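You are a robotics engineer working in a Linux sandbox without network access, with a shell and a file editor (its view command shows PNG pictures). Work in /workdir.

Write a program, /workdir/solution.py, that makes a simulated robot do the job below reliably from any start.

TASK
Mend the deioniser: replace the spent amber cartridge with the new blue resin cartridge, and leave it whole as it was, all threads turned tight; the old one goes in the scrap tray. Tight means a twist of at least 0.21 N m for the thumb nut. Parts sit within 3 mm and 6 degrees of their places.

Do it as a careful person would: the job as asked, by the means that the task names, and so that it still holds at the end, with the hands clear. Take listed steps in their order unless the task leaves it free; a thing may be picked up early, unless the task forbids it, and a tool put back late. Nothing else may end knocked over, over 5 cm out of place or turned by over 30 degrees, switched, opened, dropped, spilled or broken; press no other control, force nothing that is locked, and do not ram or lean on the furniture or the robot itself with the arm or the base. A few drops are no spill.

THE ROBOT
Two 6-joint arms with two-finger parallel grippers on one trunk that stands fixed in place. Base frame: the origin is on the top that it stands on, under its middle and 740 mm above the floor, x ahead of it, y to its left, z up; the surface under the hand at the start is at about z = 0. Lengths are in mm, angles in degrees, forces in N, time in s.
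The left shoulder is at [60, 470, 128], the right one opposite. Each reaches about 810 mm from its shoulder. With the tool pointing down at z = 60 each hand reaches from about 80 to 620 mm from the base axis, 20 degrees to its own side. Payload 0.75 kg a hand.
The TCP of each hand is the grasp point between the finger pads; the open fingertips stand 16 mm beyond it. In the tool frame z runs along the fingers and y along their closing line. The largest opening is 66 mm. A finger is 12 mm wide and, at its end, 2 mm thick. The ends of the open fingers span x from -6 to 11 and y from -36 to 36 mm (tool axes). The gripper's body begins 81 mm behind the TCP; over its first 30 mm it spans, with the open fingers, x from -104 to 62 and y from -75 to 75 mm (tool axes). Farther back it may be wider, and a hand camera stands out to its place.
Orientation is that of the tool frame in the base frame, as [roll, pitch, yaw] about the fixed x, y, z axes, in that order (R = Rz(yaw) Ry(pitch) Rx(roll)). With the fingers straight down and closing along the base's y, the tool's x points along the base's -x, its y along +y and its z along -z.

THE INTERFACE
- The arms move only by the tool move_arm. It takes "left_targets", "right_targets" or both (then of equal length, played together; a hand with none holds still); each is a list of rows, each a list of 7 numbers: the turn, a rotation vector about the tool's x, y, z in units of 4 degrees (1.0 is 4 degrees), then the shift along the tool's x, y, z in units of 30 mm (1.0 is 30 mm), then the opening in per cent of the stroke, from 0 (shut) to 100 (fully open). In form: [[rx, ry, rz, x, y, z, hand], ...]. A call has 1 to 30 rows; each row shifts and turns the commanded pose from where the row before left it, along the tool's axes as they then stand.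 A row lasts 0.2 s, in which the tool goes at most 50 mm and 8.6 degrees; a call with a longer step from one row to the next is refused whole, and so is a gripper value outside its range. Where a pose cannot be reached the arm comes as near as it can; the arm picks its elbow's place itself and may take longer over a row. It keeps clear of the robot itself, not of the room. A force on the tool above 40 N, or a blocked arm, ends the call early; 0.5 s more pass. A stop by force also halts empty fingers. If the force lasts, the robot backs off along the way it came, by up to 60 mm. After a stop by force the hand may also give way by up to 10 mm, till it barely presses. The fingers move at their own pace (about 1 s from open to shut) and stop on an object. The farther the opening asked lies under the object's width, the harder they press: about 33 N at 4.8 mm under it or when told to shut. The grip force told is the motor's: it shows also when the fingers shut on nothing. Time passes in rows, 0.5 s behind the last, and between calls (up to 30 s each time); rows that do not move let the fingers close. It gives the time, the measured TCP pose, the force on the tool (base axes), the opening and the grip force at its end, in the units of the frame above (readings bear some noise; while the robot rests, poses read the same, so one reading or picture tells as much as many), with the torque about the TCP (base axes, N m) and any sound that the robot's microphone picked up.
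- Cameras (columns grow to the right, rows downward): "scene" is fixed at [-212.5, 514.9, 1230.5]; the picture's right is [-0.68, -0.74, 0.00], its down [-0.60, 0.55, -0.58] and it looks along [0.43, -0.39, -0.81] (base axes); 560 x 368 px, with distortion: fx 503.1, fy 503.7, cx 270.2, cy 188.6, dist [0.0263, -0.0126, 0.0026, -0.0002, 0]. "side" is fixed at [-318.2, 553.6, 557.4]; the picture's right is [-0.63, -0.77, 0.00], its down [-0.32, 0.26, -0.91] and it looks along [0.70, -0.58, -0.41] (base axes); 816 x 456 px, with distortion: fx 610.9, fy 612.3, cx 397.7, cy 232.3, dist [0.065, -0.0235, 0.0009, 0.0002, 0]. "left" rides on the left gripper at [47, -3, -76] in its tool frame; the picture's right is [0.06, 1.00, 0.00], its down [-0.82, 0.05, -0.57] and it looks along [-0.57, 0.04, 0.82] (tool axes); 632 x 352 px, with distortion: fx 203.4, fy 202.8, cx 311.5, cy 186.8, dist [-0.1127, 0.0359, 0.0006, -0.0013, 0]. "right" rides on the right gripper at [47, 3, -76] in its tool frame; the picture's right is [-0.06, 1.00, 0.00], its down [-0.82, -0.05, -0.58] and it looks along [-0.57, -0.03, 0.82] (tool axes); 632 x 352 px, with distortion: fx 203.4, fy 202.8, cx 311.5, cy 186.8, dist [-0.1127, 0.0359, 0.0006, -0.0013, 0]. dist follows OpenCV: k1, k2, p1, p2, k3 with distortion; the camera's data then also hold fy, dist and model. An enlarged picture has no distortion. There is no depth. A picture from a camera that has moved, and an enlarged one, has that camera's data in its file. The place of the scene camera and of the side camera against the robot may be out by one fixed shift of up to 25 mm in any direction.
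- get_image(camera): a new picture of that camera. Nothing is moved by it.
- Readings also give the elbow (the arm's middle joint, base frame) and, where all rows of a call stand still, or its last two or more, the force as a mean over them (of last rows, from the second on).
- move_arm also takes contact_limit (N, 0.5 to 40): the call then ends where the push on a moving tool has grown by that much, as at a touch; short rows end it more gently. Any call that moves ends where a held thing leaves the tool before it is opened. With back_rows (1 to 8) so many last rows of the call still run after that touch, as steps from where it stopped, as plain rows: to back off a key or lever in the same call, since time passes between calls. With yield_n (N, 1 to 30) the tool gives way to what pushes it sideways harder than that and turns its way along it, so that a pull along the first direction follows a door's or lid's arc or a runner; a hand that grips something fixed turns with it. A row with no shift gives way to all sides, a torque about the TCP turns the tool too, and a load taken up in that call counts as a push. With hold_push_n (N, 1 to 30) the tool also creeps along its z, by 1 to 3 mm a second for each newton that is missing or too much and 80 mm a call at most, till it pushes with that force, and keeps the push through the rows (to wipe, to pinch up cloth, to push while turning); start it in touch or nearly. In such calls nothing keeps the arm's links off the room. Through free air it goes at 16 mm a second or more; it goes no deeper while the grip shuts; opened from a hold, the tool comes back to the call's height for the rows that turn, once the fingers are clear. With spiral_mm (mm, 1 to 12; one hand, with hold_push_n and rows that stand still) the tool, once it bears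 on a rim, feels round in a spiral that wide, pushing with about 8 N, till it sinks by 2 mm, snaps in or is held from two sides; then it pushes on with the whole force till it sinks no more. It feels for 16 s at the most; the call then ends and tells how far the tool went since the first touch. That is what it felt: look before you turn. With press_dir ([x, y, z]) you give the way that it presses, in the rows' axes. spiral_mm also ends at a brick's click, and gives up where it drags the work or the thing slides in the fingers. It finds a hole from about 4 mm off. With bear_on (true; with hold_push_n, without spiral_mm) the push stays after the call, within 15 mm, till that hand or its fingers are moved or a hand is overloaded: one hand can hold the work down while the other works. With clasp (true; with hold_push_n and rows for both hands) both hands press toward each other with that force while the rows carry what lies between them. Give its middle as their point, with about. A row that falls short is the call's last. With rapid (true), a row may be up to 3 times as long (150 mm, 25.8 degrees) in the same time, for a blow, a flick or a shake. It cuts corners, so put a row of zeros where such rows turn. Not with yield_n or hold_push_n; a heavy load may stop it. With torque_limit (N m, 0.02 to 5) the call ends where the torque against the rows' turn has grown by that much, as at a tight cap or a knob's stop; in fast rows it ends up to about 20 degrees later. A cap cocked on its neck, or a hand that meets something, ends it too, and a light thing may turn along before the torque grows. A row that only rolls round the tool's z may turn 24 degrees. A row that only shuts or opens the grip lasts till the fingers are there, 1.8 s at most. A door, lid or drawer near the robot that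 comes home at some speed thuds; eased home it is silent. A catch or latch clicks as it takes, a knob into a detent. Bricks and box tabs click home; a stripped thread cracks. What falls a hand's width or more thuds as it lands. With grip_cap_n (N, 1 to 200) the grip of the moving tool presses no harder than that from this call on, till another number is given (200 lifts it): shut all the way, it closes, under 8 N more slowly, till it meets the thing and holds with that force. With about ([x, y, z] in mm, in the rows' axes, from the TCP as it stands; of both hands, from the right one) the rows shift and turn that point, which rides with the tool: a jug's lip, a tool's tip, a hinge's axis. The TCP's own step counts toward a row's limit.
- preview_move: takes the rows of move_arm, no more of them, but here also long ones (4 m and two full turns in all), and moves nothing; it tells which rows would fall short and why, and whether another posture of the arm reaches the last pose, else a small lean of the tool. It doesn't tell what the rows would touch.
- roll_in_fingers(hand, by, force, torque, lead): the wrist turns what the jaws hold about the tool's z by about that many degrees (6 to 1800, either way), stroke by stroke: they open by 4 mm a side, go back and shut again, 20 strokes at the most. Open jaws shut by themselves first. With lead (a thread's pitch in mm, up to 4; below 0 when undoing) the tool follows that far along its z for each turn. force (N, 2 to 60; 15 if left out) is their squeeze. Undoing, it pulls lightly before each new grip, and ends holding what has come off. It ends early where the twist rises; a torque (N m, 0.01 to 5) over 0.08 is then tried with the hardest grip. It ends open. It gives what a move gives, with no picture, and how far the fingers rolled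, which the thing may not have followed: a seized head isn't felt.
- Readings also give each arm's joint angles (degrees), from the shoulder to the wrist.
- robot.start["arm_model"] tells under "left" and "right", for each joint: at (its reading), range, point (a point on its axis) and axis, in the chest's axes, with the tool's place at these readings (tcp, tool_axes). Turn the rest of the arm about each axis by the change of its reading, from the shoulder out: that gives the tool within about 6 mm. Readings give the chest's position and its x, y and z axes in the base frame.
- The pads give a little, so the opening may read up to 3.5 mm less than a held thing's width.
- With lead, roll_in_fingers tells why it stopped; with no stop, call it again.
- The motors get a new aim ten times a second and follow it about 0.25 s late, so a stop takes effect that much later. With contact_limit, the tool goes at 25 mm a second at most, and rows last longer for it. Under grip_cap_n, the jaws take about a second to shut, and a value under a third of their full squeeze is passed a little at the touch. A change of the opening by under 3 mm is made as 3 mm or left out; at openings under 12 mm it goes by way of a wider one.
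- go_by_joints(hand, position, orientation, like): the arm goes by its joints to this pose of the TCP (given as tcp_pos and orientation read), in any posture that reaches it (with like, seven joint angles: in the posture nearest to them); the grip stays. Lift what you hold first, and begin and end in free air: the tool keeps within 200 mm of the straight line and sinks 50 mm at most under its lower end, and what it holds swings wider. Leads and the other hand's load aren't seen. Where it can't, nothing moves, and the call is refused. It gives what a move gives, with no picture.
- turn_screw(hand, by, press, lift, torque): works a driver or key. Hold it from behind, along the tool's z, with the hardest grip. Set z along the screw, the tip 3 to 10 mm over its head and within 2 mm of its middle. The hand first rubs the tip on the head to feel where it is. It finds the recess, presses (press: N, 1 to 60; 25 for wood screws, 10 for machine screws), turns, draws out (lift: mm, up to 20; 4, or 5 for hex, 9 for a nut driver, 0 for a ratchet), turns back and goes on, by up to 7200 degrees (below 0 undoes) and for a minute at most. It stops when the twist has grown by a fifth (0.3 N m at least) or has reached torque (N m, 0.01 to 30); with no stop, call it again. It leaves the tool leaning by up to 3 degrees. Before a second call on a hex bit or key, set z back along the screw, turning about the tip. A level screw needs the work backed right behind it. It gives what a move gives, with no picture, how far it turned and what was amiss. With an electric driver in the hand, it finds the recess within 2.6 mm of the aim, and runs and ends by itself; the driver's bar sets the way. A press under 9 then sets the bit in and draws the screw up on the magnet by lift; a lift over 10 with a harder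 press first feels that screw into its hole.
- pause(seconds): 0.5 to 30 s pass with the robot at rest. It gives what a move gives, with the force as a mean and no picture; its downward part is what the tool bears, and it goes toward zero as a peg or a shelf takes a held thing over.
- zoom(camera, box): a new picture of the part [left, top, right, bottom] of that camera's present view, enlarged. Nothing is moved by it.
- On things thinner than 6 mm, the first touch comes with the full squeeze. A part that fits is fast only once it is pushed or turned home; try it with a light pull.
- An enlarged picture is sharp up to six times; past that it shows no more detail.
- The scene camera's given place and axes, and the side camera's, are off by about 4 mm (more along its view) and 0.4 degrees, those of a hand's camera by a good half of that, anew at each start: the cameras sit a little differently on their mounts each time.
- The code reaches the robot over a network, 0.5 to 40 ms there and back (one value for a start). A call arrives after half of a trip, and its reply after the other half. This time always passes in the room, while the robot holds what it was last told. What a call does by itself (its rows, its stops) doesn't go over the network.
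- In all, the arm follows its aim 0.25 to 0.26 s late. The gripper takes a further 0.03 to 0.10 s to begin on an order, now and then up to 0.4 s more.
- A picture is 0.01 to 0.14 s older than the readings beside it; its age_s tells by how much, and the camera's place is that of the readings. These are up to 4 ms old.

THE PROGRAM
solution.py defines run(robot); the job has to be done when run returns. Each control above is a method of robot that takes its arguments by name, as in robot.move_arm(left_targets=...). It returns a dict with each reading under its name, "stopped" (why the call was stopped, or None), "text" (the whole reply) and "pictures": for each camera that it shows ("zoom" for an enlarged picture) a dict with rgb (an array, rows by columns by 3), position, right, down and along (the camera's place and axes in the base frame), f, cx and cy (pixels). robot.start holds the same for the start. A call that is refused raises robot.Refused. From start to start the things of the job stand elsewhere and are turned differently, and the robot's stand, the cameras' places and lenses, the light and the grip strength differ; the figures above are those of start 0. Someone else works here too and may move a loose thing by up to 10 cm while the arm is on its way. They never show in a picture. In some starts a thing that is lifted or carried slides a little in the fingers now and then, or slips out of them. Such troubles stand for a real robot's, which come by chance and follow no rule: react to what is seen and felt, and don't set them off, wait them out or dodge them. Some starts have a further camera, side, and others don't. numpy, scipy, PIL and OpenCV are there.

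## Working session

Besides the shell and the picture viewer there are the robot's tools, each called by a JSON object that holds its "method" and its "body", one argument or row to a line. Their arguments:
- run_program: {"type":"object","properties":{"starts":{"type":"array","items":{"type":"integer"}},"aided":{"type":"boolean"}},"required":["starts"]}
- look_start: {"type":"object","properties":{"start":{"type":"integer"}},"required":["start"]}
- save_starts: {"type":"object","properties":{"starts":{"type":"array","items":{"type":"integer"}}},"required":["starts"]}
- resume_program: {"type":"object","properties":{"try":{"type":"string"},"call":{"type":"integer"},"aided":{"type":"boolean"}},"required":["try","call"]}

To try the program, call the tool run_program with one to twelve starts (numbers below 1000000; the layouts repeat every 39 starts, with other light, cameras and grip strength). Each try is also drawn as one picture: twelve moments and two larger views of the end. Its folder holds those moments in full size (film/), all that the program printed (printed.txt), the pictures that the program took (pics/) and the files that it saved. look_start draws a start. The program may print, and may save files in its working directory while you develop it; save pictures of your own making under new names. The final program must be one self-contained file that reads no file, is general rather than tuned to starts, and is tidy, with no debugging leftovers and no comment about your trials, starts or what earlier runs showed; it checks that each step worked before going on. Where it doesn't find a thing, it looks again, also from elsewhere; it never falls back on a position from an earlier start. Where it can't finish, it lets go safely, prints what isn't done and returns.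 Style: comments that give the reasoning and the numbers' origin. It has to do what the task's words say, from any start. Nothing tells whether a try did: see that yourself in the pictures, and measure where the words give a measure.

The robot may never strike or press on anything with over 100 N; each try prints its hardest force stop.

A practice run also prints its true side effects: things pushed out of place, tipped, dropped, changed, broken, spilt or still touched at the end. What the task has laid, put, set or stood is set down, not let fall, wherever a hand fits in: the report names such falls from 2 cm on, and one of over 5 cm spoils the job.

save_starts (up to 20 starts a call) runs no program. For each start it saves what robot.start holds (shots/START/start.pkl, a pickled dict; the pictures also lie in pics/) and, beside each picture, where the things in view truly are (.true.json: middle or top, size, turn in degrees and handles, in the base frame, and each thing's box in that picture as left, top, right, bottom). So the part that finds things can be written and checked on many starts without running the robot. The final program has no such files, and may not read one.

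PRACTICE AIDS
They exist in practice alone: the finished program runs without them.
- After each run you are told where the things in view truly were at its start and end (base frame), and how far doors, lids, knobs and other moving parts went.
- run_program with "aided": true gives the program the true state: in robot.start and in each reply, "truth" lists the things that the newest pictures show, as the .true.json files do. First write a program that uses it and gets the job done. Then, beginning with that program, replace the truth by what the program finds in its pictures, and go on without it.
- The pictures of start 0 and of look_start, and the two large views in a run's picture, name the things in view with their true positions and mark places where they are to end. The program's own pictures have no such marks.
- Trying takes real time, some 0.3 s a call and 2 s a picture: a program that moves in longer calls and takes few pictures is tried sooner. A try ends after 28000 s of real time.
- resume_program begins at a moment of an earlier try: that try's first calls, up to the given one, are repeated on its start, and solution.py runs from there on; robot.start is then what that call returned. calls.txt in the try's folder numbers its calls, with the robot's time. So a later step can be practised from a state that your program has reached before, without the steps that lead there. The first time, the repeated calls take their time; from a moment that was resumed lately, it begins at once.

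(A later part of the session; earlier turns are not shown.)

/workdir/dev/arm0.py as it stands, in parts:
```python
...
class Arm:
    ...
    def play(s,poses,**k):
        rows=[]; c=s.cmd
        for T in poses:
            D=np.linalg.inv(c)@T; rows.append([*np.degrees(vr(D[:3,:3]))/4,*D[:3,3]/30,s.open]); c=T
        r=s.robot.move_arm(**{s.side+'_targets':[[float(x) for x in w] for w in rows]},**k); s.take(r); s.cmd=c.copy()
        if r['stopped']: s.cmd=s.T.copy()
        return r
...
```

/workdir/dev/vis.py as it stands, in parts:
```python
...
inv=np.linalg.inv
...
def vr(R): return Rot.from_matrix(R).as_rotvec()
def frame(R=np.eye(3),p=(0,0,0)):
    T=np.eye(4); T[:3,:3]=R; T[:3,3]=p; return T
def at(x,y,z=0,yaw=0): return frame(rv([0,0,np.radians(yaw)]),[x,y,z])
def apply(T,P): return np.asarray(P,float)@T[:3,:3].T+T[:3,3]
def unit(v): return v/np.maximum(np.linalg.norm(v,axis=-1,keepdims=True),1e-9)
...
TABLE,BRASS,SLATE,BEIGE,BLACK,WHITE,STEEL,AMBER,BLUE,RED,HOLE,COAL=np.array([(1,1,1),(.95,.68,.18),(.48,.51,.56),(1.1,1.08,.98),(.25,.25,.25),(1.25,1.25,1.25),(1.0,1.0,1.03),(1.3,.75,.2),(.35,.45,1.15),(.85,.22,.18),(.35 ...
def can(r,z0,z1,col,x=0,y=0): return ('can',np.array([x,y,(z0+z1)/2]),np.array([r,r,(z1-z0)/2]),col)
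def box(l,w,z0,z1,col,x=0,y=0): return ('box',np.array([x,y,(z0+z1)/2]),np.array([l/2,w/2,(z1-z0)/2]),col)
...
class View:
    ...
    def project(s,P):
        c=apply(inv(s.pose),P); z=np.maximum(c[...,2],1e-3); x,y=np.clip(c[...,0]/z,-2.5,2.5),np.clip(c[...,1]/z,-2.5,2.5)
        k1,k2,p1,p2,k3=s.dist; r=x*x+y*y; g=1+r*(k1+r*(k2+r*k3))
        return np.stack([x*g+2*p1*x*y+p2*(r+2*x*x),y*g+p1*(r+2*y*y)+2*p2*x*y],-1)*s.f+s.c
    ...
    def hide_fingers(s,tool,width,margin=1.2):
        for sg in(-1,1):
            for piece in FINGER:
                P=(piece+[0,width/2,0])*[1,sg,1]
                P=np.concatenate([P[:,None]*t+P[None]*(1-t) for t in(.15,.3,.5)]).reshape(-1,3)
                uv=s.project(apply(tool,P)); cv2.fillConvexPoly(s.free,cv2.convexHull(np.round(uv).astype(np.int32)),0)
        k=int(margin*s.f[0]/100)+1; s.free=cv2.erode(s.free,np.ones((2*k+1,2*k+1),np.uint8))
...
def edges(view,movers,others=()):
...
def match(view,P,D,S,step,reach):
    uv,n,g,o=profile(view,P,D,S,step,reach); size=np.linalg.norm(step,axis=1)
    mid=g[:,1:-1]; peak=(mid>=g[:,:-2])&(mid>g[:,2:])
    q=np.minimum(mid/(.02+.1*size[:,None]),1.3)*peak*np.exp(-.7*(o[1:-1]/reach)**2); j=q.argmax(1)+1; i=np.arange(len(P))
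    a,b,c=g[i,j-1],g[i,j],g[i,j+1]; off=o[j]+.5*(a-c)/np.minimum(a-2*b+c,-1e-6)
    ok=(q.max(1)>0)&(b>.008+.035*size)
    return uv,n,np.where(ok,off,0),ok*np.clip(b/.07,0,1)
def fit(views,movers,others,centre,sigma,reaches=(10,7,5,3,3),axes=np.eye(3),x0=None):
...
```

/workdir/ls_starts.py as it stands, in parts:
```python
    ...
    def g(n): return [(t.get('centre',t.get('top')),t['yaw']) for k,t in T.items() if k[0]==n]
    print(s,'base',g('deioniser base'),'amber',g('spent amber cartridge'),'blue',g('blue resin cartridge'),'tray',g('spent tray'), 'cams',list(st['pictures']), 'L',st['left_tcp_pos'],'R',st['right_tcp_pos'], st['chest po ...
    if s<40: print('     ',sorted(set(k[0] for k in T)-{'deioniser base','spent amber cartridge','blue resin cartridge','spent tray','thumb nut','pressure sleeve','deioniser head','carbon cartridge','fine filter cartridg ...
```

View /workdir/v/g.png

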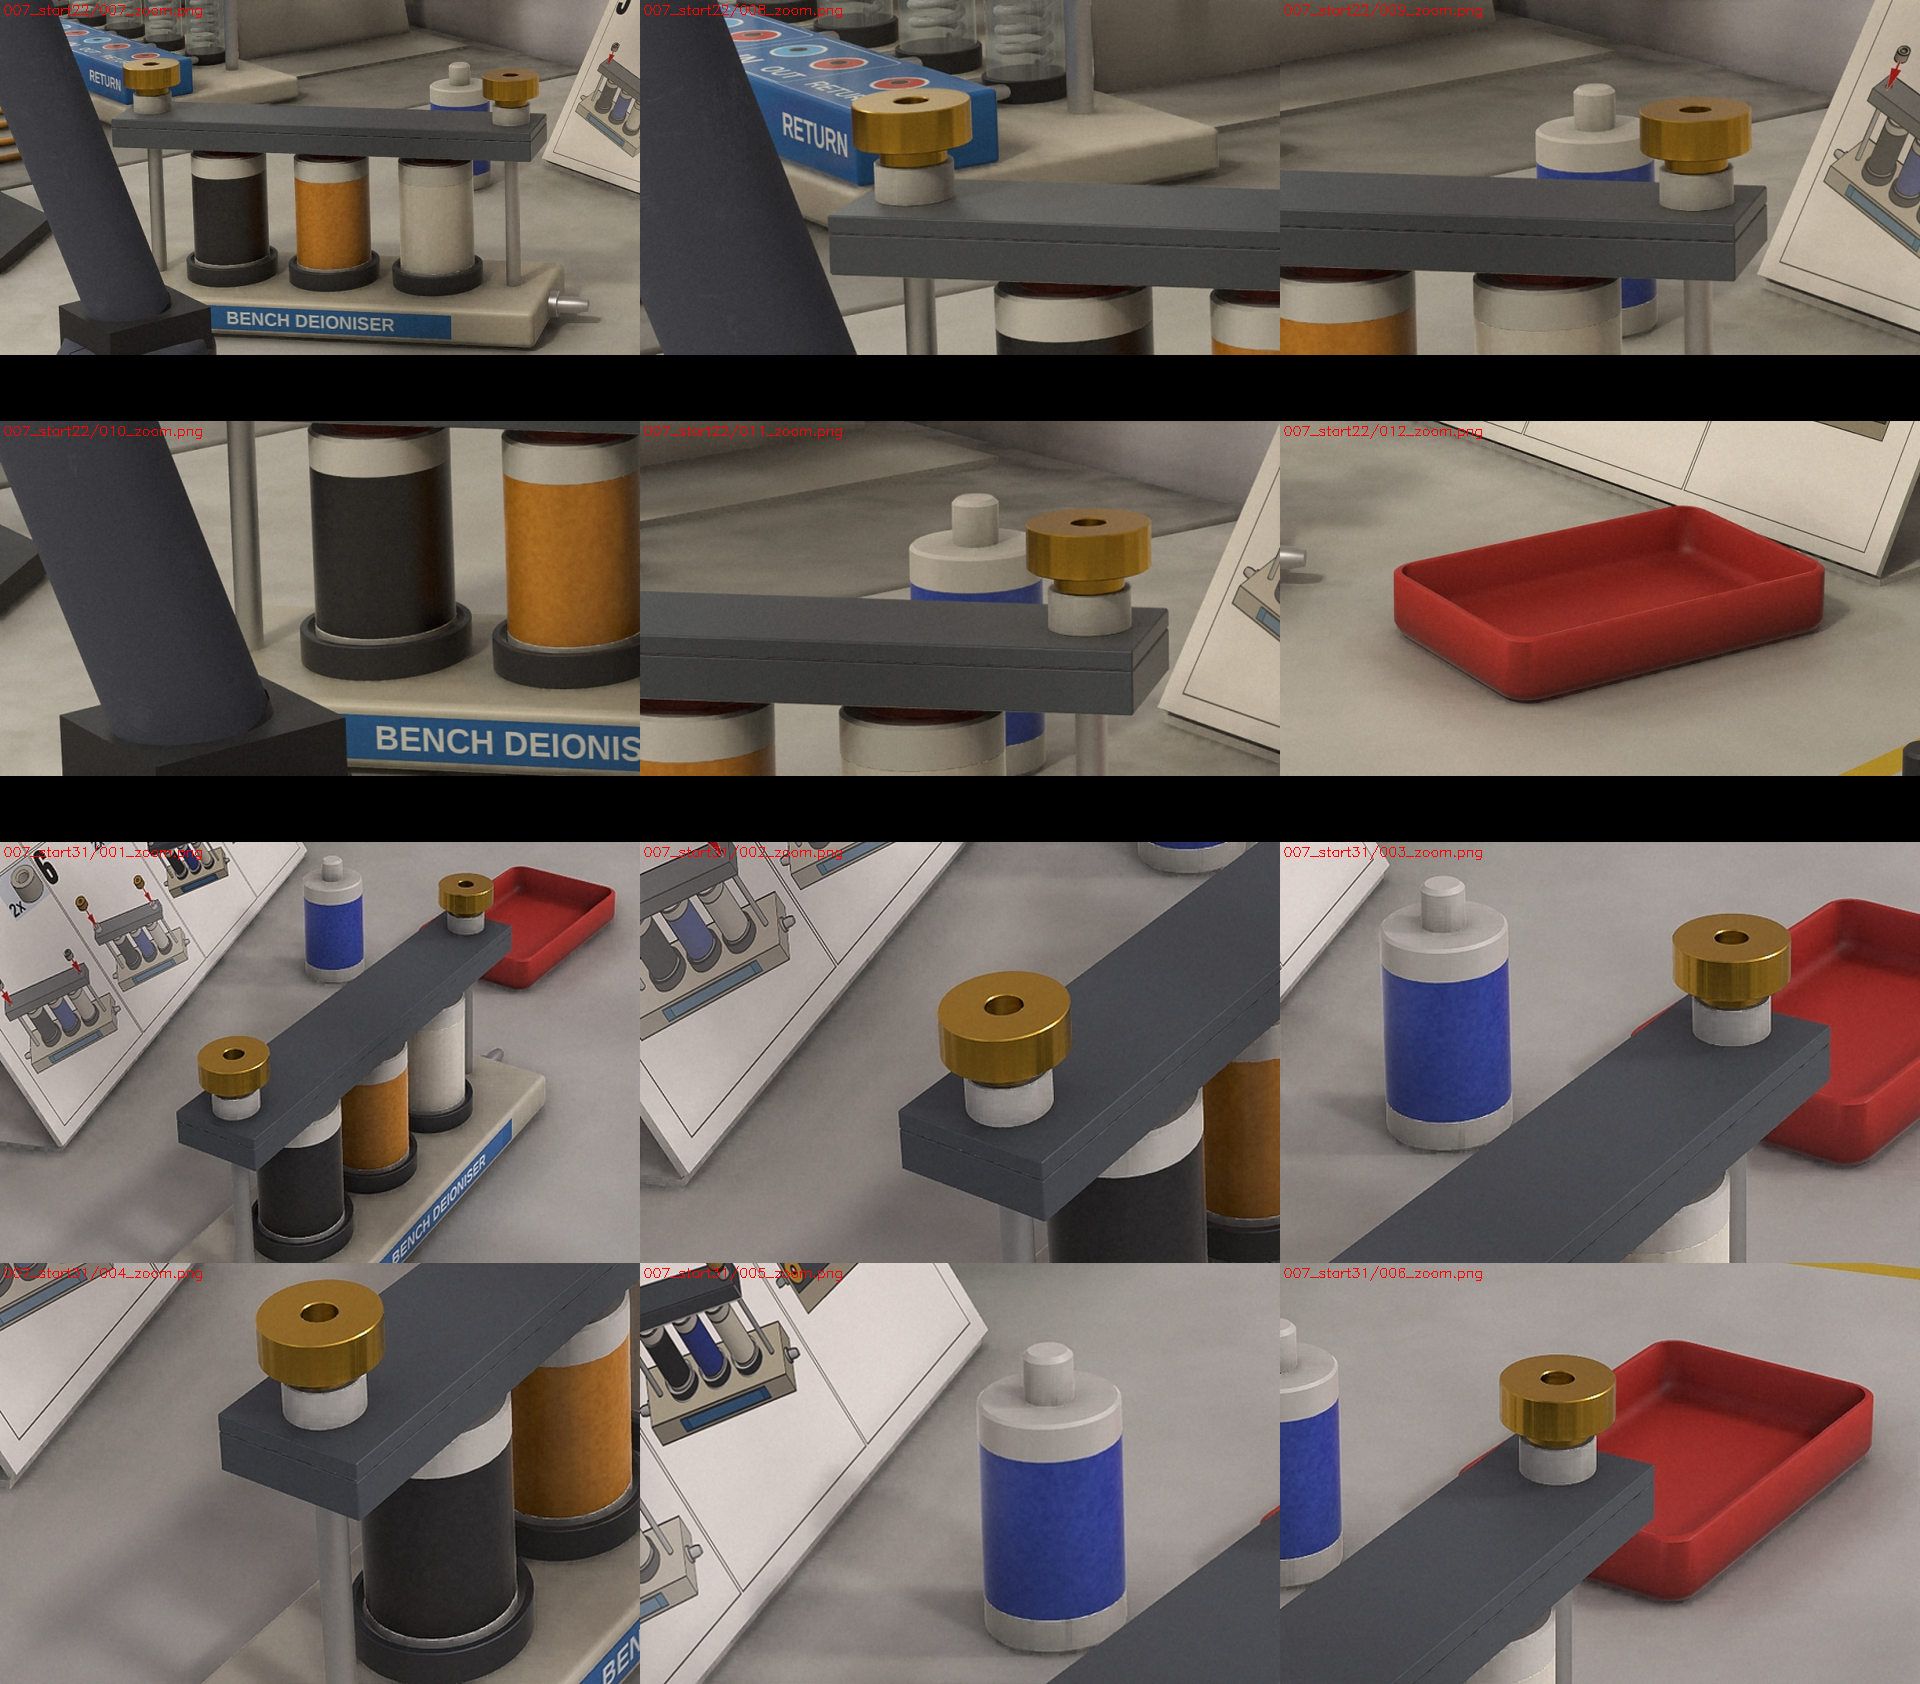

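```bash
cd /workdir; cat > dev/ba.py <<'E'
import sys,pickle,time; sys.path.insert(0,'dev')
import vis; from vis import *
np.set_printoptions(precision=2,suppress=True,linewidth=200)
P0=dict(bl=240,bw=84,bz0=1,bz=21.5,rod=4,rodx=100,cupr=24.5,cupz=30,cx=58,cr=20,c1=9,c2=60,c3=70,sr=7,sz=84,hl=230,hw=42,hz0=97,hz1=113,slr=9.5,slz=123,hub=8,nr=14.7,nz0=128,nz1=139,hole=4.3)
def model(p,D,B=None):
    g=type('o',(),p)
    def cart(col): return [can(g.cr,0,g.c1,WHITE),can(g.cr-.05,g.c1,g.c2,col),can(g.cr,g.c2,g.c3,WHITE),can(g.sr,g.c3,g.sz,WHITE)]
    if B is not None: return [(cart(BLUE),B)]
    out=[([box(g.bl,g.bw,g.bz0,g.bz,BEIGE)]+[can(g.rod,g.bz,134,STEEL,x) for x in(-g.rodx,g.rodx)]+[can(g.cupr,g.bz,g.cupz,BLACK,x) for x in(-g.cx,0,g.cx)],D)]
    out+=[(cart(c),D@at(x,0,22)) for c,x in((COAL,-g.cx),(AMBER,0),(WHITE,g.cx))]
    out+=[([box(g.hl,g.hw,g.hz0,g.hz1,SLATE)]+[s for x in(-g.rodx,g.rodx) for s in (can(g.slr,g.hz1,g.slz,WHITE,x),can(g.hub,g.slz,g.nz0,BRASS,x),can(g.nr,g.nz0,g.nz1,BRASS,x),can(g.hole,g.nz1-.1,g.nz1+.02,HOLE,x))],D)]
    return out
G=[]
for run in ['006_start0','006_start5']:
    for d in pickle.load(open(f'runs/{run}/data.pkl','rb')):
        v=View(d['pic']); vs=[v]+[View(z,v.grey) for z in d['zooms']]
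        for u in vs: u.hide_fingers(d['T'],d['w'])
        c=d['T'][:3,3]; r=fit(vs[:1],model(P0,d['D']),[],c,np.array([8,8,8,4,4,4.]),(16,12,8,5))
        G.append(dict(vs=vs,D=r['M']@d['D'],blue=False,sig=np.array([8,8,8,4,4,4.]),c=c))
for run in ['007_start22','007_start31','007_start37']:
    for d in pickle.load(open(f'runs/{run}/data.pkl','rb')):
        v=View(d['pic']); zs=[View(z,v.grey) if z is not None else None for z in d['zooms']]; c=apply(d['D'],[0,0,70])
        r=fit([v],model(P0,d['D']),[],c,np.array([15,15,15,1,1,1.]),(16,12,8,5,3))
        vs=[z for z in zs[:4] if z]; r=fit(vs,model(P0,d['D']),[],c,np.array([15,15,15,1,1,1.]),(12,8,5),x0=r['x'])
        print(run,r['score'],r['x'][:3])
        if r['score']>.3:
            G.append(dict(vs=vs,D=r['M']@d['D'],blue=False,sig=np.array([8,8,8,.5,.5,.5]),c=c))
            if zs[4]:
                B=r['M']@at(*d['tr']['blue resin cartridge']['centre'][:2]); r=fit([zs[4]],model(P0,None,B),[],B[:3,3],np.array([2,2,2,.3,.3,.3]),(12,8,5))
                if r['score']>.4: G.append(dict(vs=[zs[4]],D=r['M']@B,blue=True,sig=np.array([1,1,1,.3,.3,.3]),c=B[:3,3]))
p=dict(P0); keys=[k for k in p]; fixed={'rodx':.01,'nz1':.01,'cx':.2}
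for it in range(5):
    H=np.diag([1/fixed.get(k,3)**2 for k in keys]); b=H@np.array([P0[k]-p[k] for k in keys]); tot=[]
    for g in G:
        mk=lambda p: model(p,g['D'],g['D'] if g['blue'] else None)
        r=fit(g['vs'],mk(p),[],g['c'],g['sig'],(6,4) if it<2 else (4,3)); g['D']=r['M']@g['D']; m=mk(p); ms=[mk({**p,k:p[k]+.01}) for k in keys]
        Js=[];rs=[];ws=[]
        for v in g['vs']:
            P,D,S,step,I=edges(v,m)
            if not len(P): continue
            uv,n,off,wt=match(v,P,D,S,step,6 if it<3 else 4)
            Gr=np.stack([((v.project(P+.05*e)-uv)*n).sum(1)/.05 for e in np.eye(3)],1); Jp=np.zeros((len(P),len(keys)))
            for i in np.unique(I):
                k=I==i; s=m[i//100][0][i%100]; T=m[i//100][1]; xi=(apply(inv(T),P[k])-s[1])/s[2]
                for a,mm in enumerate(ms):
                    s2=mm[i//100][0][i%100]; Jp[k,a]=((apply(mm[i//100][1],s2[1]+xi*s2[2])-P[k])*Gr[k]).sum(1)/.01
            Js.append(np.c_[Gr,np.cross(P-g['c'],Gr),Jp]); rs.append(off); ws.append(wt/(1+(off/(3 if it<3 else 1.5))**2)**2/9)
        J,rr,w=map(np.concatenate,(Js,rs,ws)); A=J.T@(J*w[:,None]); bb=J.T@(w*rr); A[:6,:6]+=np.diag(1/np.r_[g['sig'][:3],np.radians(g['sig'][3:])]**2)
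        K=A[6:,:6]@inv(A[:6,:6]); H=H+A[6:,6:]-K@A[:6,6:]; b=b+bb[6:]-K@bb[:6]; tot.append(r['score'])
    d=np.linalg.solve(H,b)
    for k,x in zip(keys,d): p[k]+=x
    print(it,np.mean(tot))
print({k:(round(float(p[k]),2),round(float(s),2)) for k,s in zip(keys,np.sqrt(np.diag(inv(H))))})
E
python3 dev/ba.py
```

```text
007_start22 0.6934801016088061 [12.47 11.17 -5.54]
007_start22 0.4519347037484885 [ 11.64   7.11 -11.23]
007_start31 0.04204680682268941 [-3.59 -5.07 -0.14]
007_start31 0.5030322374720715 [ -9.26 -12.52  -8.86]
007_start37 0.7070828331332533 [ -2.06 -20.06  -6.59]
007_start37 0.5014450867052023 [  0.81 -12.71  -9.14]
0 0.6533217226668413
1 0.6825610471364748
2 0.6961606738008269
3 0.7021187025479024
4 0.701918966487424
{'bl': (239.18, 0.17), 'bw': (83.93, 0.14), 'bz0': (0.87, 0.21), 'bz': (22.11, 0.11), 'rod': (3.87, 0.03), 'rodx': (100.0, 0.01), 'cupr': (24.17, 0.04), 'cupz': (32.2, 0.16), 'cx': (57.98, 0.04), 'cr': (19.99, 0.02), 'c1': (11.22, 0.1), 'c2': (59.34, 0.06), 'c3': (69.45, 0.13), 'sr': (6.94, 0.16), 'sz': (82.95, 0.22), 'hl': (229.55, 0.1), 'hw': (41.55, 0.05), 'hz0': (97.46, 0.06), 'hz1': (113.09, 0.05), 'slr': (9.78, 0.06), 'slz': (122.73, 0.07), 'hub': (8.57, 0.1), 'nr': (14.94, 0.02), 'nz0': (128.38, 0.06), 'nz1': (139.0, 0.01), 'hole': (4.2, 0.03)}
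```

```bash
cd /workdir; cat > solution.py <<'E'
import sys; sys.path.insert(0,'/workdir/dev')
from arm0 import *
import pickle
def run(robot):
    a=Arm(robot); out=[]
    for o in (100,60,25):
        a.open=o; a.play([a.cmd]); a.play([a.cmd]*2)
        out.append(dict(T=a.T.copy(),w=a.r['left_grip_width'],zoom=robot.zoom(camera='left',box=[200,120,430,248])['pictures']['zoom']))
    pickle.dump(out,open('data.pkl','wb'))
E
```

```text
(no output)
```

{"method": "run_program", "body": {
  "starts": [1,3,4,6]
}}

```text
start 1: the program ran to its end; ended at 6 s after 9 calls; force stops 0; side effects: none; picture: runs/008_start1/film.png
truly, at the start (base frame, mm): deioniser base middle [280.0, 141.0, 67.0], turned -47.0 degrees; carbon cartridge middle [240.0, 183.0, 64.0], turned -47.0 degrees; blue resin cartridge middle [217.0, 317.0, 42.0], turned 41.0 degrees; fine filter cartridge middle [320.0, 99.0, 64.0], turned -47.0 degrees; deioniser head middle [280.0, 141.0, 105.0], turned -47.0 degrees; pressure sleeve middle [212.0, 214.0, 118.0], turned -47.0 degrees; pressure sleeve middle [349.0, 69.0, 118.0], turned -47.0 degrees; thumb nut middle [212.0, 214.0, 131.0], turned -47.0 degrees; thumb nut middle [349.0, 69.0, 131.0], turned -47.0 degrees; spent amber cartridge middle [280.0, 141.0, 64.0], turned -47.0 degrees; spent tray top [215.0, -99.0, 4.0], turned -101.0 degrees; sonde body middle [340.0, -480.0, 38.0], turned -90.0 degrees; battery middle [248.0, -355.0, 30.0], turned -90.0 degrees; sealing ring middle [215.0, -480.0, 16.0], turned -90.0 degrees; battery middle [202.0, -355.0, 30.0], turned -90.0 degrees; seal rest middle [215.0, -480.0, 7.0], turned -90.0 degrees
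truly, at the end (base frame, mm): deioniser base middle [280.0, 141.0, 67.0], turned -47.0 degrees; carbon cartridge middle [240.0, 183.0, 64.0], turned -47.0 degrees; blue resin cartridge middle [217.0, 317.0, 42.0], turned 41.0 degrees; fine filter cartridge middle [320.0, 99.0, 64.0], turned -47.0 degrees; deioniser head middle [280.0, 141.0, 105.0], turned -47.0 degrees; pressure sleeve middle [212.0, 214.0, 118.0], turned -47.0 degrees; pressure sleeve middle [349.0, 69.0, 118.0], turned -47.0 degrees; thumb nut middle [212.0, 214.0, 131.0], turned -47.0 degrees; thumb nut middle [349.0, 69.0, 131.0], turned -47.0 degrees; spent amber cartridge middle [280.0, 141.0, 64.0], turned -47.0 degrees; spent tray top [215.0, -99.0, 4.0], turned -101.0 degrees; sonde body middle [340.0, -480.0, 38.0], turned -90.0 degrees; battery middle [248.0, -355.0, 30.0], turned -90.0 degrees; sealing ring middle [215.0, -480.0, 16.0], turned -90.0 degrees; battery middle [202.0, -355.0, 30.0], turned -90.0 degrees; seal rest middle [215.0, -480.0, 7.0], turned -90.0 degrees

start 3: the program ran to its end; ended at 6 s after 9 calls; force stops 0; side effects: none; picture: runs/008_start3/film.png
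truly, at the start (base frame, mm): deioniser base middle [286.0, 176.0, 67.0], turned -52.0 degrees; carbon cartridge middle [250.0, 222.0, 64.0], turned -52.0 degrees; blue resin cartridge middle [405.0, 391.0, 42.0], turned -1.0 degrees; fine filter cartridge middle [321.0, 130.0, 64.0], turned -52.0 degrees; deioniser head middle [286.0, 176.0, 105.0], turned -52.0 degrees; pressure sleeve middle [224.0, 255.0, 118.0], turned -52.0 degrees; pressure sleeve middle [347.0, 97.0, 118.0], turned -52.0 degrees; thumb nut middle [224.0, 255.0, 131.0], turned -52.0 degrees; thumb nut middle [347.0, 97.0, 131.0], turned -52.0 degrees; spent amber cartridge middle [286.0, 176.0, 64.0], turned -52.0 degrees; spent tray top [177.0, -56.0, 4.0], turned 121.0 degrees; sonde body middle [340.0, -480.0, 38.0], turned -90.0 degrees; battery middle [248.0, -355.0, 30.0], turned -90.0 degrees; sealing ring middle [215.0, -480.0, 16.0], turned -90.0 degrees; battery middle [202.0, -355.0, 30.0], turned -90.0 degrees; seal rest middle [215.0, -480.0, 7.0], turned -90.0 degrees
truly, at the end (base frame, mm): deioniser base middle [286.0, 176.0, 67.0], turned -52.0 degrees; carbon cartridge middle [250.0, 222.0, 64.0], turned -52.0 degrees; blue resin cartridge middle [405.0, 391.0, 42.0], turned -1.0 degrees; fine filter cartridge middle [321.0, 130.0, 64.0], turned -52.0 degrees; deioniser head middle [286.0, 176.0, 105.0], turned -52.0 degrees; pressure sleeve middle [224.0, 255.0, 118.0], turned -52.0 degrees; pressure sleeve middle [347.0, 97.0, 118.0], turned -52.0 degrees; thumb nut middle [224.0, 255.0, 131.0], turned -52.0 degrees; thumb nut middle [347.0, 97.0, 131.0], turned -52.0 degrees; spent amber cartridge middle [286.0, 176.0, 64.0], turned -52.0 degrees; spent tray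 top [177.0, -56.0, 4.0], turned 121.0 degrees; sonde body middle [340.0, -480.0, 38.0], turned -90.0 degrees; battery middle [248.0, -355.0, 30.0], turned -90.0 degrees; sealing ring middle [215.0, -480.0, 16.0], turned -90.0 degrees; battery middle [202.0, -355.0, 30.0], turned -90.0 degrees; seal rest middle [215.0, -480.0, 7.0], turned -90.0 degrees

start 4: the program ran to its end; ended at 6 s after 9 calls; force stops 0; side effects: none; picture: runs/008_start4/film.png
truly, at the start (base frame, mm): deioniser base middle [266.0, 258.0, 67.0], turned -171.0 degrees; carbon cartridge middle [324.0, 267.0, 64.0], turned -171.0 degrees; blue resin cartridge middle [291.0, 432.0, 42.0], turned 71.0 degrees; fine filter cartridge middle [209.0, 249.0, 64.0], turned -171.0 degrees; deioniser head middle [266.0, 258.0, 105.0], turned -171.0 degrees; pressure sleeve middle [365.0, 273.0, 118.0], turned -171.0 degrees; pressure sleeve middle [168.0, 242.0, 118.0], turned -171.0 degrees; thumb nut middle [365.0, 273.0, 131.0], turned -171.0 degrees; thumb nut middle [168.0, 242.0, 131.0], turned -171.0 degrees; spent amber cartridge middle [266.0, 258.0, 64.0], turned -171.0 degrees; spent tray top [331.0, 8.0, 4.0], turned -105.0 degrees; sonde body middle [340.0, -430.0, 38.0], turned -90.0 degrees; sealing ring middle [215.0, -430.0, 16.0], turned -90.0 degrees; seal rest middle [215.0, -430.0, 7.0], turned -90.0 degrees; battery middle [248.0, -305.0, 30.0], turned -90.0 degrees; battery middle [202.0, -305.0, 30.0], turned -90.0 degrees
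truly, at the end (base frame, mm): deioniser base middle [266.0, 258.0, 67.0], turned -171.0 degrees; carbon cartridge middle [324.0, 267.0, 64.0], turned -171.0 degrees; blue resin cartridge middle [291.0, 432.0, 42.0], turned 71.0 degrees; fine filter cartridge middle [209.0, 249.0, 64.0], turned -171.0 degrees; deioniser head middle [266.0, 258.0, 105.0], turned -171.0 degrees; pressure sleeve middle [365.0, 273.0, 118.0], turned -171.0 degrees; pressure sleeve middle [168.0, 242.0, 118.0], turned -171.0 degrees; thumb nut middle [365.0, 273.0, 131.0], turned -171.0 degrees; thumb nut middle [168.0, 242.0, 131.0], turned -171.0 degrees; spent amber cartridge middle [266.0, 258.0, 64.0], turned -171.0 degrees; spent tray top [331.0, 8.0, 4.0], turned -105.0 degrees; sonde body middle [340.0, -430.0, 38.0], turned -90.0 degrees; sealing ring middle [215.0, -430.0, 16.0], turned -90.0 degrees; seal rest middle [215.0, -430.0, 7.0], turned -90.0 degrees; battery middle [248.0, -305.0, 30.0], turned -90.0 degrees; battery middle [202.0, -305.0, 30.0], turned -90.0 degrees

start 6: the program ran to its end; ended at 6 s after 9 calls; force stops 0; side effects: none; picture: runs/008_start6/film.png
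truly, at the start (base frame, mm): deioniser base middle [205.0, 205.0, 67.0], turned -109.0 degrees; carbon cartridge middle [224.0, 260.0, 64.0], turned -109.0 degrees; blue resin cartridge middle [372.0, 330.0, 42.0], turned 122.0 degrees; fine filter cartridge middle [186.0, 151.0, 64.0], turned -109.0 degrees; deioniser head middle [205.0, 205.0, 105.0], turned -109.0 degrees; pressure sleeve middle [238.0, 300.0, 118.0], turned -109.0 degrees; pressure sleeve middle [172.0, 111.0, 118.0], turned -109.0 degrees; thumb nut middle [238.0, 300.0, 131.0], turned -109.0 degrees; thumb nut middle [172.0, 111.0, 131.0], turned -109.0 degrees; spent amber cartridge middle [205.0, 205.0, 64.0], turned -109.0 degrees; spent tray top [216.0, -51.0, 4.0], turned -127.0 degrees; sonde body middle [340.0, -480.0, 38.0], turned -90.0 degrees; battery middle [248.0, -355.0, 30.0], turned -90.0 degrees; sealing ring middle [215.0, -480.0, 16.0], turned -90.0 degrees; battery middle [202.0, -355.0, 30.0], turned -90.0 degrees; seal rest middle [215.0, -480.0, 7.0], turned -90.0 degrees
truly, at the end (base frame, mm): deioniser base middle [205.0, 205.0, 67.0], turned -109.0 degrees; carbon cartridge middle [224.0, 260.0, 64.0], turned -109.0 degrees; blue resin cartridge middle [372.0, 330.0, 42.0], turned 122.0 degrees; fine filter cartridge middle [186.0, 151.0, 64.0], turned -109.0 degrees; deioniser head middle [205.0, 205.0, 105.0], turned -109.0 degrees; pressure sleeve middle [238.0, 300.0, 118.0], turned -109.0 degrees; pressure sleeve middle [172.0, 111.0, 118.0], turned -109.0 degrees; thumb nut middle [238.0, 300.0, 131.0], turned -109.0 degrees; thumb nut middle [172.0, 111.0, 131.0], turned -109.0 degrees; spent amber cartridge middle [205.0, 205.0, 64.0], turned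 -109.0 degrees; spent tray top [216.0, -51.0, 4.0], turned -127.0 degrees; sonde body middle [340.0, -480.0, 38.0], turned -90.0 degrees; battery middle [248.0, -355.0, 30.0], turned -90.0 degrees; sealing ring middle [215.0, -480.0, 16.0], turned -90.0 degrees; battery middle [202.0, -355.0, 30.0], turned -90.0 degrees; seal rest middle [215.0, -480.0, 7.0], turned -90.0 degrees
```

```bash
cd /workdir; cat > dev/fing.py <<'E'
import sys,pickle,time; sys.path.insert(0,'dev')
from vis import *
from scipy.optimize import least_squares
np.set_printoptions(precision=2,suppress=True,linewidth=200)
def tool(st): return frame(Rot.from_euler('xyz',st['left_orientation'],degrees=True).as_matrix(),st['left_tcp_pos'])
obs=[]
for s in range(39):
    st=pickle.load(open(f'shots/{s}/start.pkl','rb')); v=View(st['pictures']['left']); v.pose=inv(tool(st))@v.pose; obs.append((s,v,66.))
for s in (1,3,4,6):
    for d in pickle.load(open(f'runs/008_start{s}/data.pkl','rb')):
        v=View(d['zoom']); v.pose=inv(d['T'])@v.pose; obs.append((s,v,d['w']))
print('mean cam',np.mean([v.pose[:3,3] for _,v,_ in obs],0),np.mean([vr(v.pose[:3,:3]) for _,v,_ in obs],0)*1000)
g0=np.array([[10,13,-15],[5,2,17],[5,0,17],[-5.3,0,17.5],[-16,3,-15]],float)
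def samples(g,w,sh):
    P=[];D=[];I=[]
    for sg in(-1,1):
        G=(g+[0,w/2,0])*[1,sg,1]+sh
        for a,b,t in((1,0,np.linspace(.05,.9,20)),(2,3,np.linspace(.2,.8,6)),(3,4,np.linspace(.05,.95,20))):
            P.append(G[a]+(G[b]-G[a])*t[:,None]); D.append(np.tile(unit(G[b]-G[a]),(len(t),1))); I.append(np.tile(np.array([0,sg*(w/2+4),2])+sh,(len(t),1)))
    return map(np.concatenate,(P,D,I))
g=g0.copy(); sh=np.zeros((39,3))
for reach in (10,6,4,3,3):
    M=[]
    for s,v,w in obs:
        P,D,I=samples(g,w,sh[s]); S=unit(np.cross(D,P-v.pose[:3,3])); S*=np.sign(((P-I)*S).sum(1))[:,None]
        uv,n,off,wt=match(v,P,D,S,np.tile([.7,0,0],(len(P),1)),int(reach*(1.5 if v.f[0]>300 else 1)))
        M.append((uv+off[:,None]*n,n,wt))
    def res(x):
        gg=x[:15].reshape(5,3); ss=x[15:].reshape(39,3); r=[(gg-g0).ravel()*.15,ss.ravel()*.3]
        for (s,v,w),(q,n,wt) in zip(obs,M):
            P,_,_=samples(gg,w,ss[s]); r.append(((v.project(P)-q)*n).sum(1)*wt)
        return np.concatenate(r)
    from scipy.sparse import lil_matrix
    r=least_squares(res,np.r_[g.ravel(),sh.ravel()],loss='cauchy',f_scale=reach/6,max_nfev=6); g=r.x[:15].reshape(5,3); sh=r.x[15:].reshape(39,3)
    print(reach,np.median(abs(r.fun)))
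print(g); print(sh.mean(0),sh.std(0)); print(sh[:8])
ims=[]
for s,v,w in obs[39:45]:
    P,_,_=samples(g,w,sh[s]); im=v.rgb[:,:,::-1].copy()
    for p in v.project(P): cv2.circle(im,tuple(np.round(p).astype(int)),1,(0,255,0),-1)
    ims.append(im)
cv2.imwrite('v/g.png',np.vstack([np.hstack(ims[:3]),np.hstack(ims[3:])]))
E
time python3 dev/fing.py
```

```text
mean cam [ 46.97  -2.93 -75.26] [-490.47 -461.7  1459.46]
10 0.7754742158530052
6 0.3408497891979249
4 0.19206687903069797
3 0.17035989963237427
3 0.15614043598427507
[[  4.78   3.86  33.26]
 [ 10.53   4.28   5.59]
 [  4.99  -0.07  17.14]
 [ -1.28  -0.08  17.15]
 [-12.85   3.16 -14.44]]
[-0.17 -0.53  0.22] [1.62 1.86 1.76]
[[-3.84  0.59 -0.81]
 [-0.11  0.33  2.11]
 [-1.96 -0.05  1.42]
 [ 0.41  2.87 -0.38]
 [-1.34  1.07  0.81]
 [-0.46  1.16  1.34]
 [ 0.24 -1.08 -1.04]
 [ 0.98 -0.94 -0.2 ]]
real	0m30.860s
user	0m34.904s
sys	0m0.378s
```

View /workdir/v/g.png

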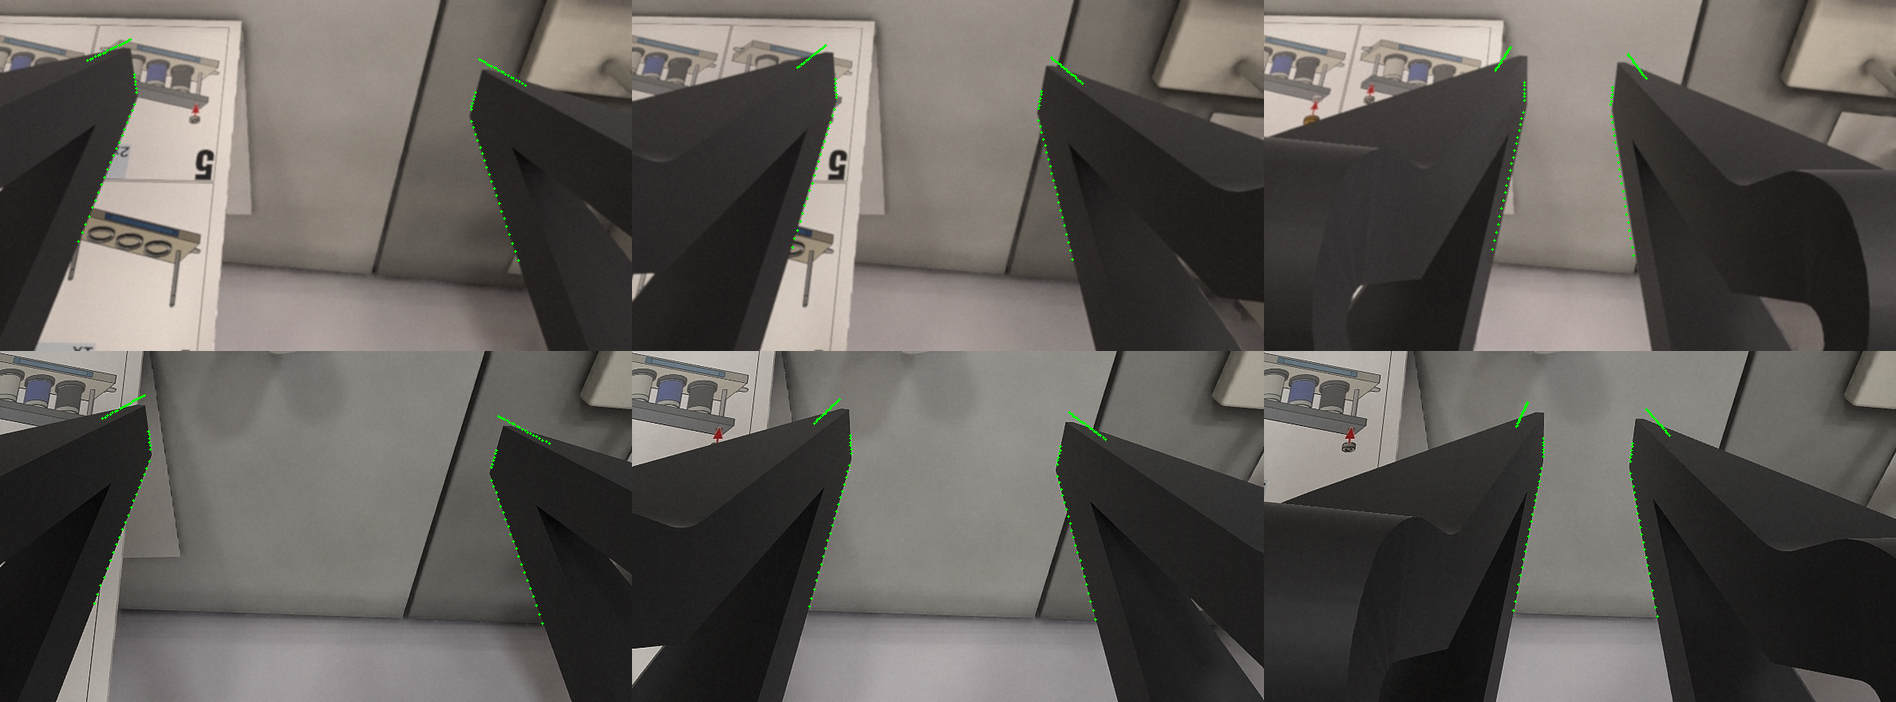

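```bash
cd /workdir; python3 - <<'E'
import re
s=open('dev/fing.py').read()
s=s.replace("g0=np.array([[10,13,-15],[5,2,17],[5,0,17],[-5.3,0,17.5],[-16,3,-15]],float)","""g0=np.array([[18,13,-15],[8,2,17],[8,0,17],[-1.3,0,17.1],[-12.9,3.1,-14.4]],float)
v=obs[0][1]
def dl(x):
    r=[]
    for w,pts in {66:[(243,145.8),(100,187)],33:[(276,147.5),(158,190.5)],0:[(236,192.5)]}.items():
        a,b=v.project((np.array([[x[0],x[1],-15],[x[2],x[3],17]])+[0,w/2,0])*[1,-1,1]+[-3.84,.6,-.8]); t=unit(b-a)
        r+=[(np.array(p)-a)@[t[1],-t[0]] for p in pts]
    return np.r_[r,.1*(x[3]-2)]
x=least_squares(dl,[18,13,8,2]).x; print(x); g0[0,:2]=x[:2]; g0[1,:2]=x[2:]""")
s=s.replace("(gg-g0).ravel()*.15","((gg-g0)*[[.05,.05,5],[.05,.5,0],[.5,.05,0],[.05,.05,0],[.05,.05,5]]).ravel(),5*(gg[[1,2],2]-gg[3,2])").replace("loss='cauchy',f_scale=reach/6,max_nfev=6","loss='soft_l1',f_scale=reach/12,max_nfev=8").replace("(10,6,4,3,3)","(8,6,4,3,3,3)")
open('dev/fing.py','w').write(s)
E
python3 dev/fing.py
```

```text
mean cam [ 46.97  -2.93 -75.26] [-490.47 -461.7  1459.46]
[16.25 11.48  8.64  0.94]
8 0.36758151325574157
6 0.3059561848391663
4 0.20218336057013486
3 0.1456171199229513
3 0.1370759621218813
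3 0.13601541166555123
[[ 14.93  16.36 -15.  ]
 [  8.55   2.16  17.02]
 [  7.97  -0.06  17.05]
 [ -1.15  -0.14  17.02]
 [-12.59   3.06 -14.4 ]]
[-0.18 -0.58  0.04] [1.68 1.93 1.96]
[[-4.03  0.56 -1.2 ]
 [-0.01  0.38  2.28]
 [-2.01 -0.05  1.37]
 [ 0.45  2.85 -0.33]
 [-1.25  1.    0.97]
 [-0.54  1.14  1.23]
 [ 0.21 -1.16 -0.77]
 [ 0.94 -0.95 -0.2 ]]
```

View /workdir/v/g.png

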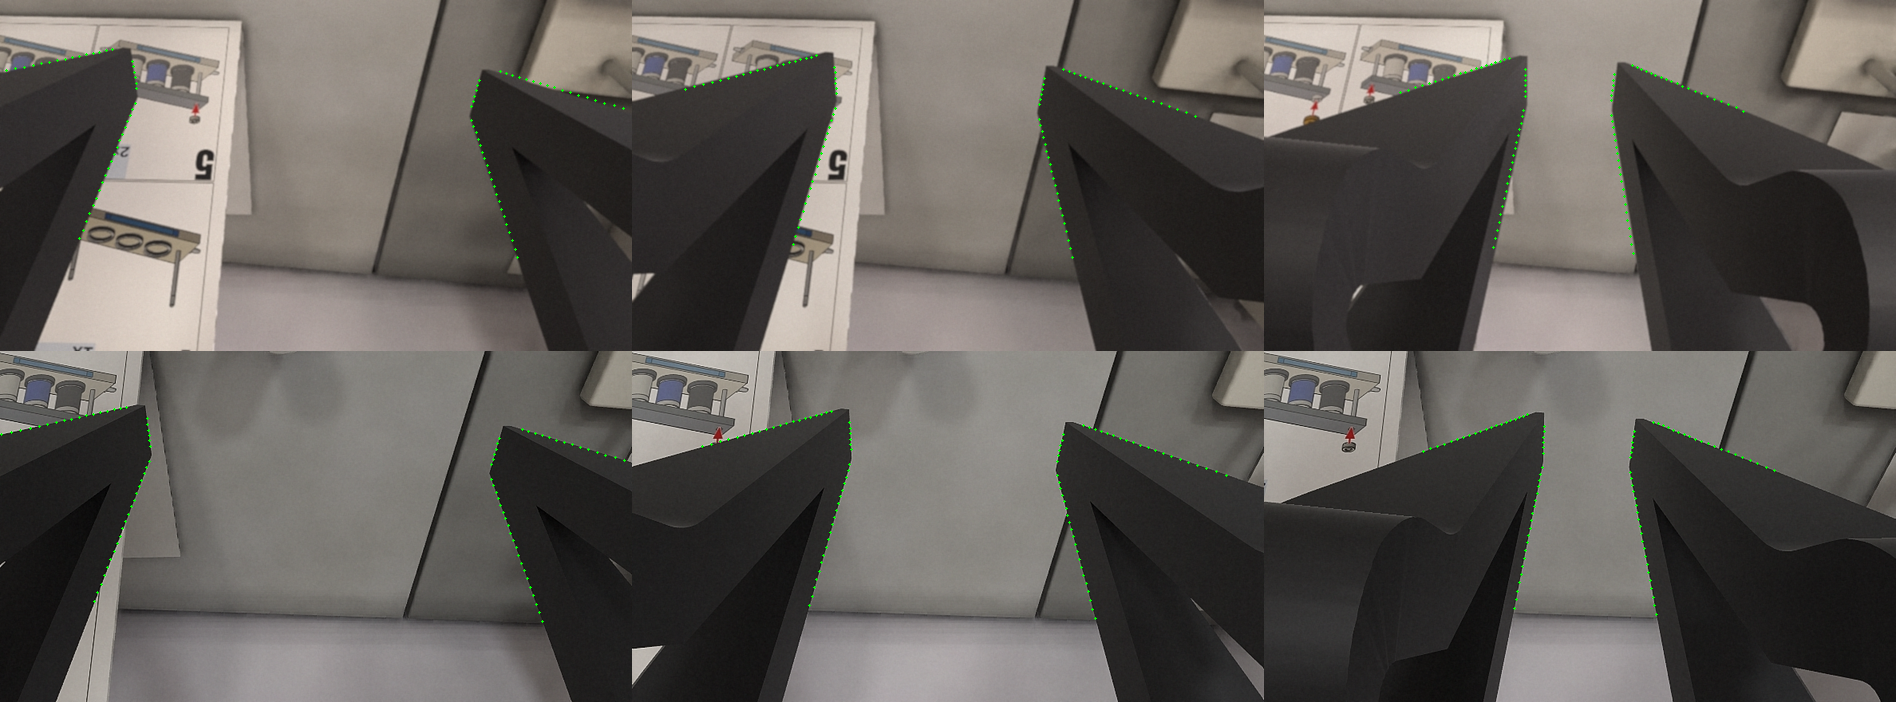

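```bash
cd /workdir; python3 - <<'E'
s=open('dev/fing.py').read()
s=s.replace("G=(g+[0,w/2,0])*[1,sg,1]+sh","G=(g[(sg+1)//2]+[0,w/2,0])*[1,sg,1]+sh")
s=s.replace("g=g0.copy();","g0=np.array([[[15,13,-15],[8.5,2,17],[8,0,17],[-1.15,0,17],[-12.6,3.06,-14.4]],[[12,13,-15],[8.5,2,17],[8,0,17],[-1.15,0,17],[-12.6,3.06,-14.4]]]); g=g0.copy();")
s=s.replace("x[:15].reshape(5,3)","x[:30].reshape(2,5,3)").replace("x[15:]","x[30:]").replace("5*(gg[[1,2],2]-gg[3,2])","5*(gg[:,1:4,2]-gg[0,3,2]).ravel(),5*(gg[0,2:4]-gg[1,2:4])[:,1].ravel()")
open('dev/fing.py','w').write(s)
E
python3 dev/fing.py
```

```text
mean cam [ 46.97  -2.93 -75.26] [-490.47 -461.7  1459.46]
[16.25 11.48  8.64  0.94]
8 1.1519351130971502
6 0.3058755862947963
4 0.13037548315606445
3 0.12914733058571073
3 0.11974894573836517
3 0.12216118725007355
[[[ 14.63  17.15 -15.  ]
  [  8.63   1.81  17.19]
  [  7.95  -0.05  17.27]
  [ -1.24  -0.16  17.19]
  [-13.11   3.16 -14.4 ]]

 [[ 15.26  15.22 -15.  ]
  [  8.6    1.54  17.19]
  [  8.1   -0.05  17.13]
  [ -1.11  -0.17  16.84]
  [-12.43   3.03 -14.4 ]]]
[-0.18 -0.6   0.08] [1.61 1.88 1.97]
[[-3.97  0.5  -1.31]
 [ 0.09  0.34  2.19]
 [-1.96 -0.11  1.27]
 [ 0.49  2.82 -0.39]
 [-1.23  0.99  1.01]
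 [-0.5   1.08  1.12]
 [ 0.29 -1.18 -0.9 ]
 [ 1.   -1.03 -0.35]]
```

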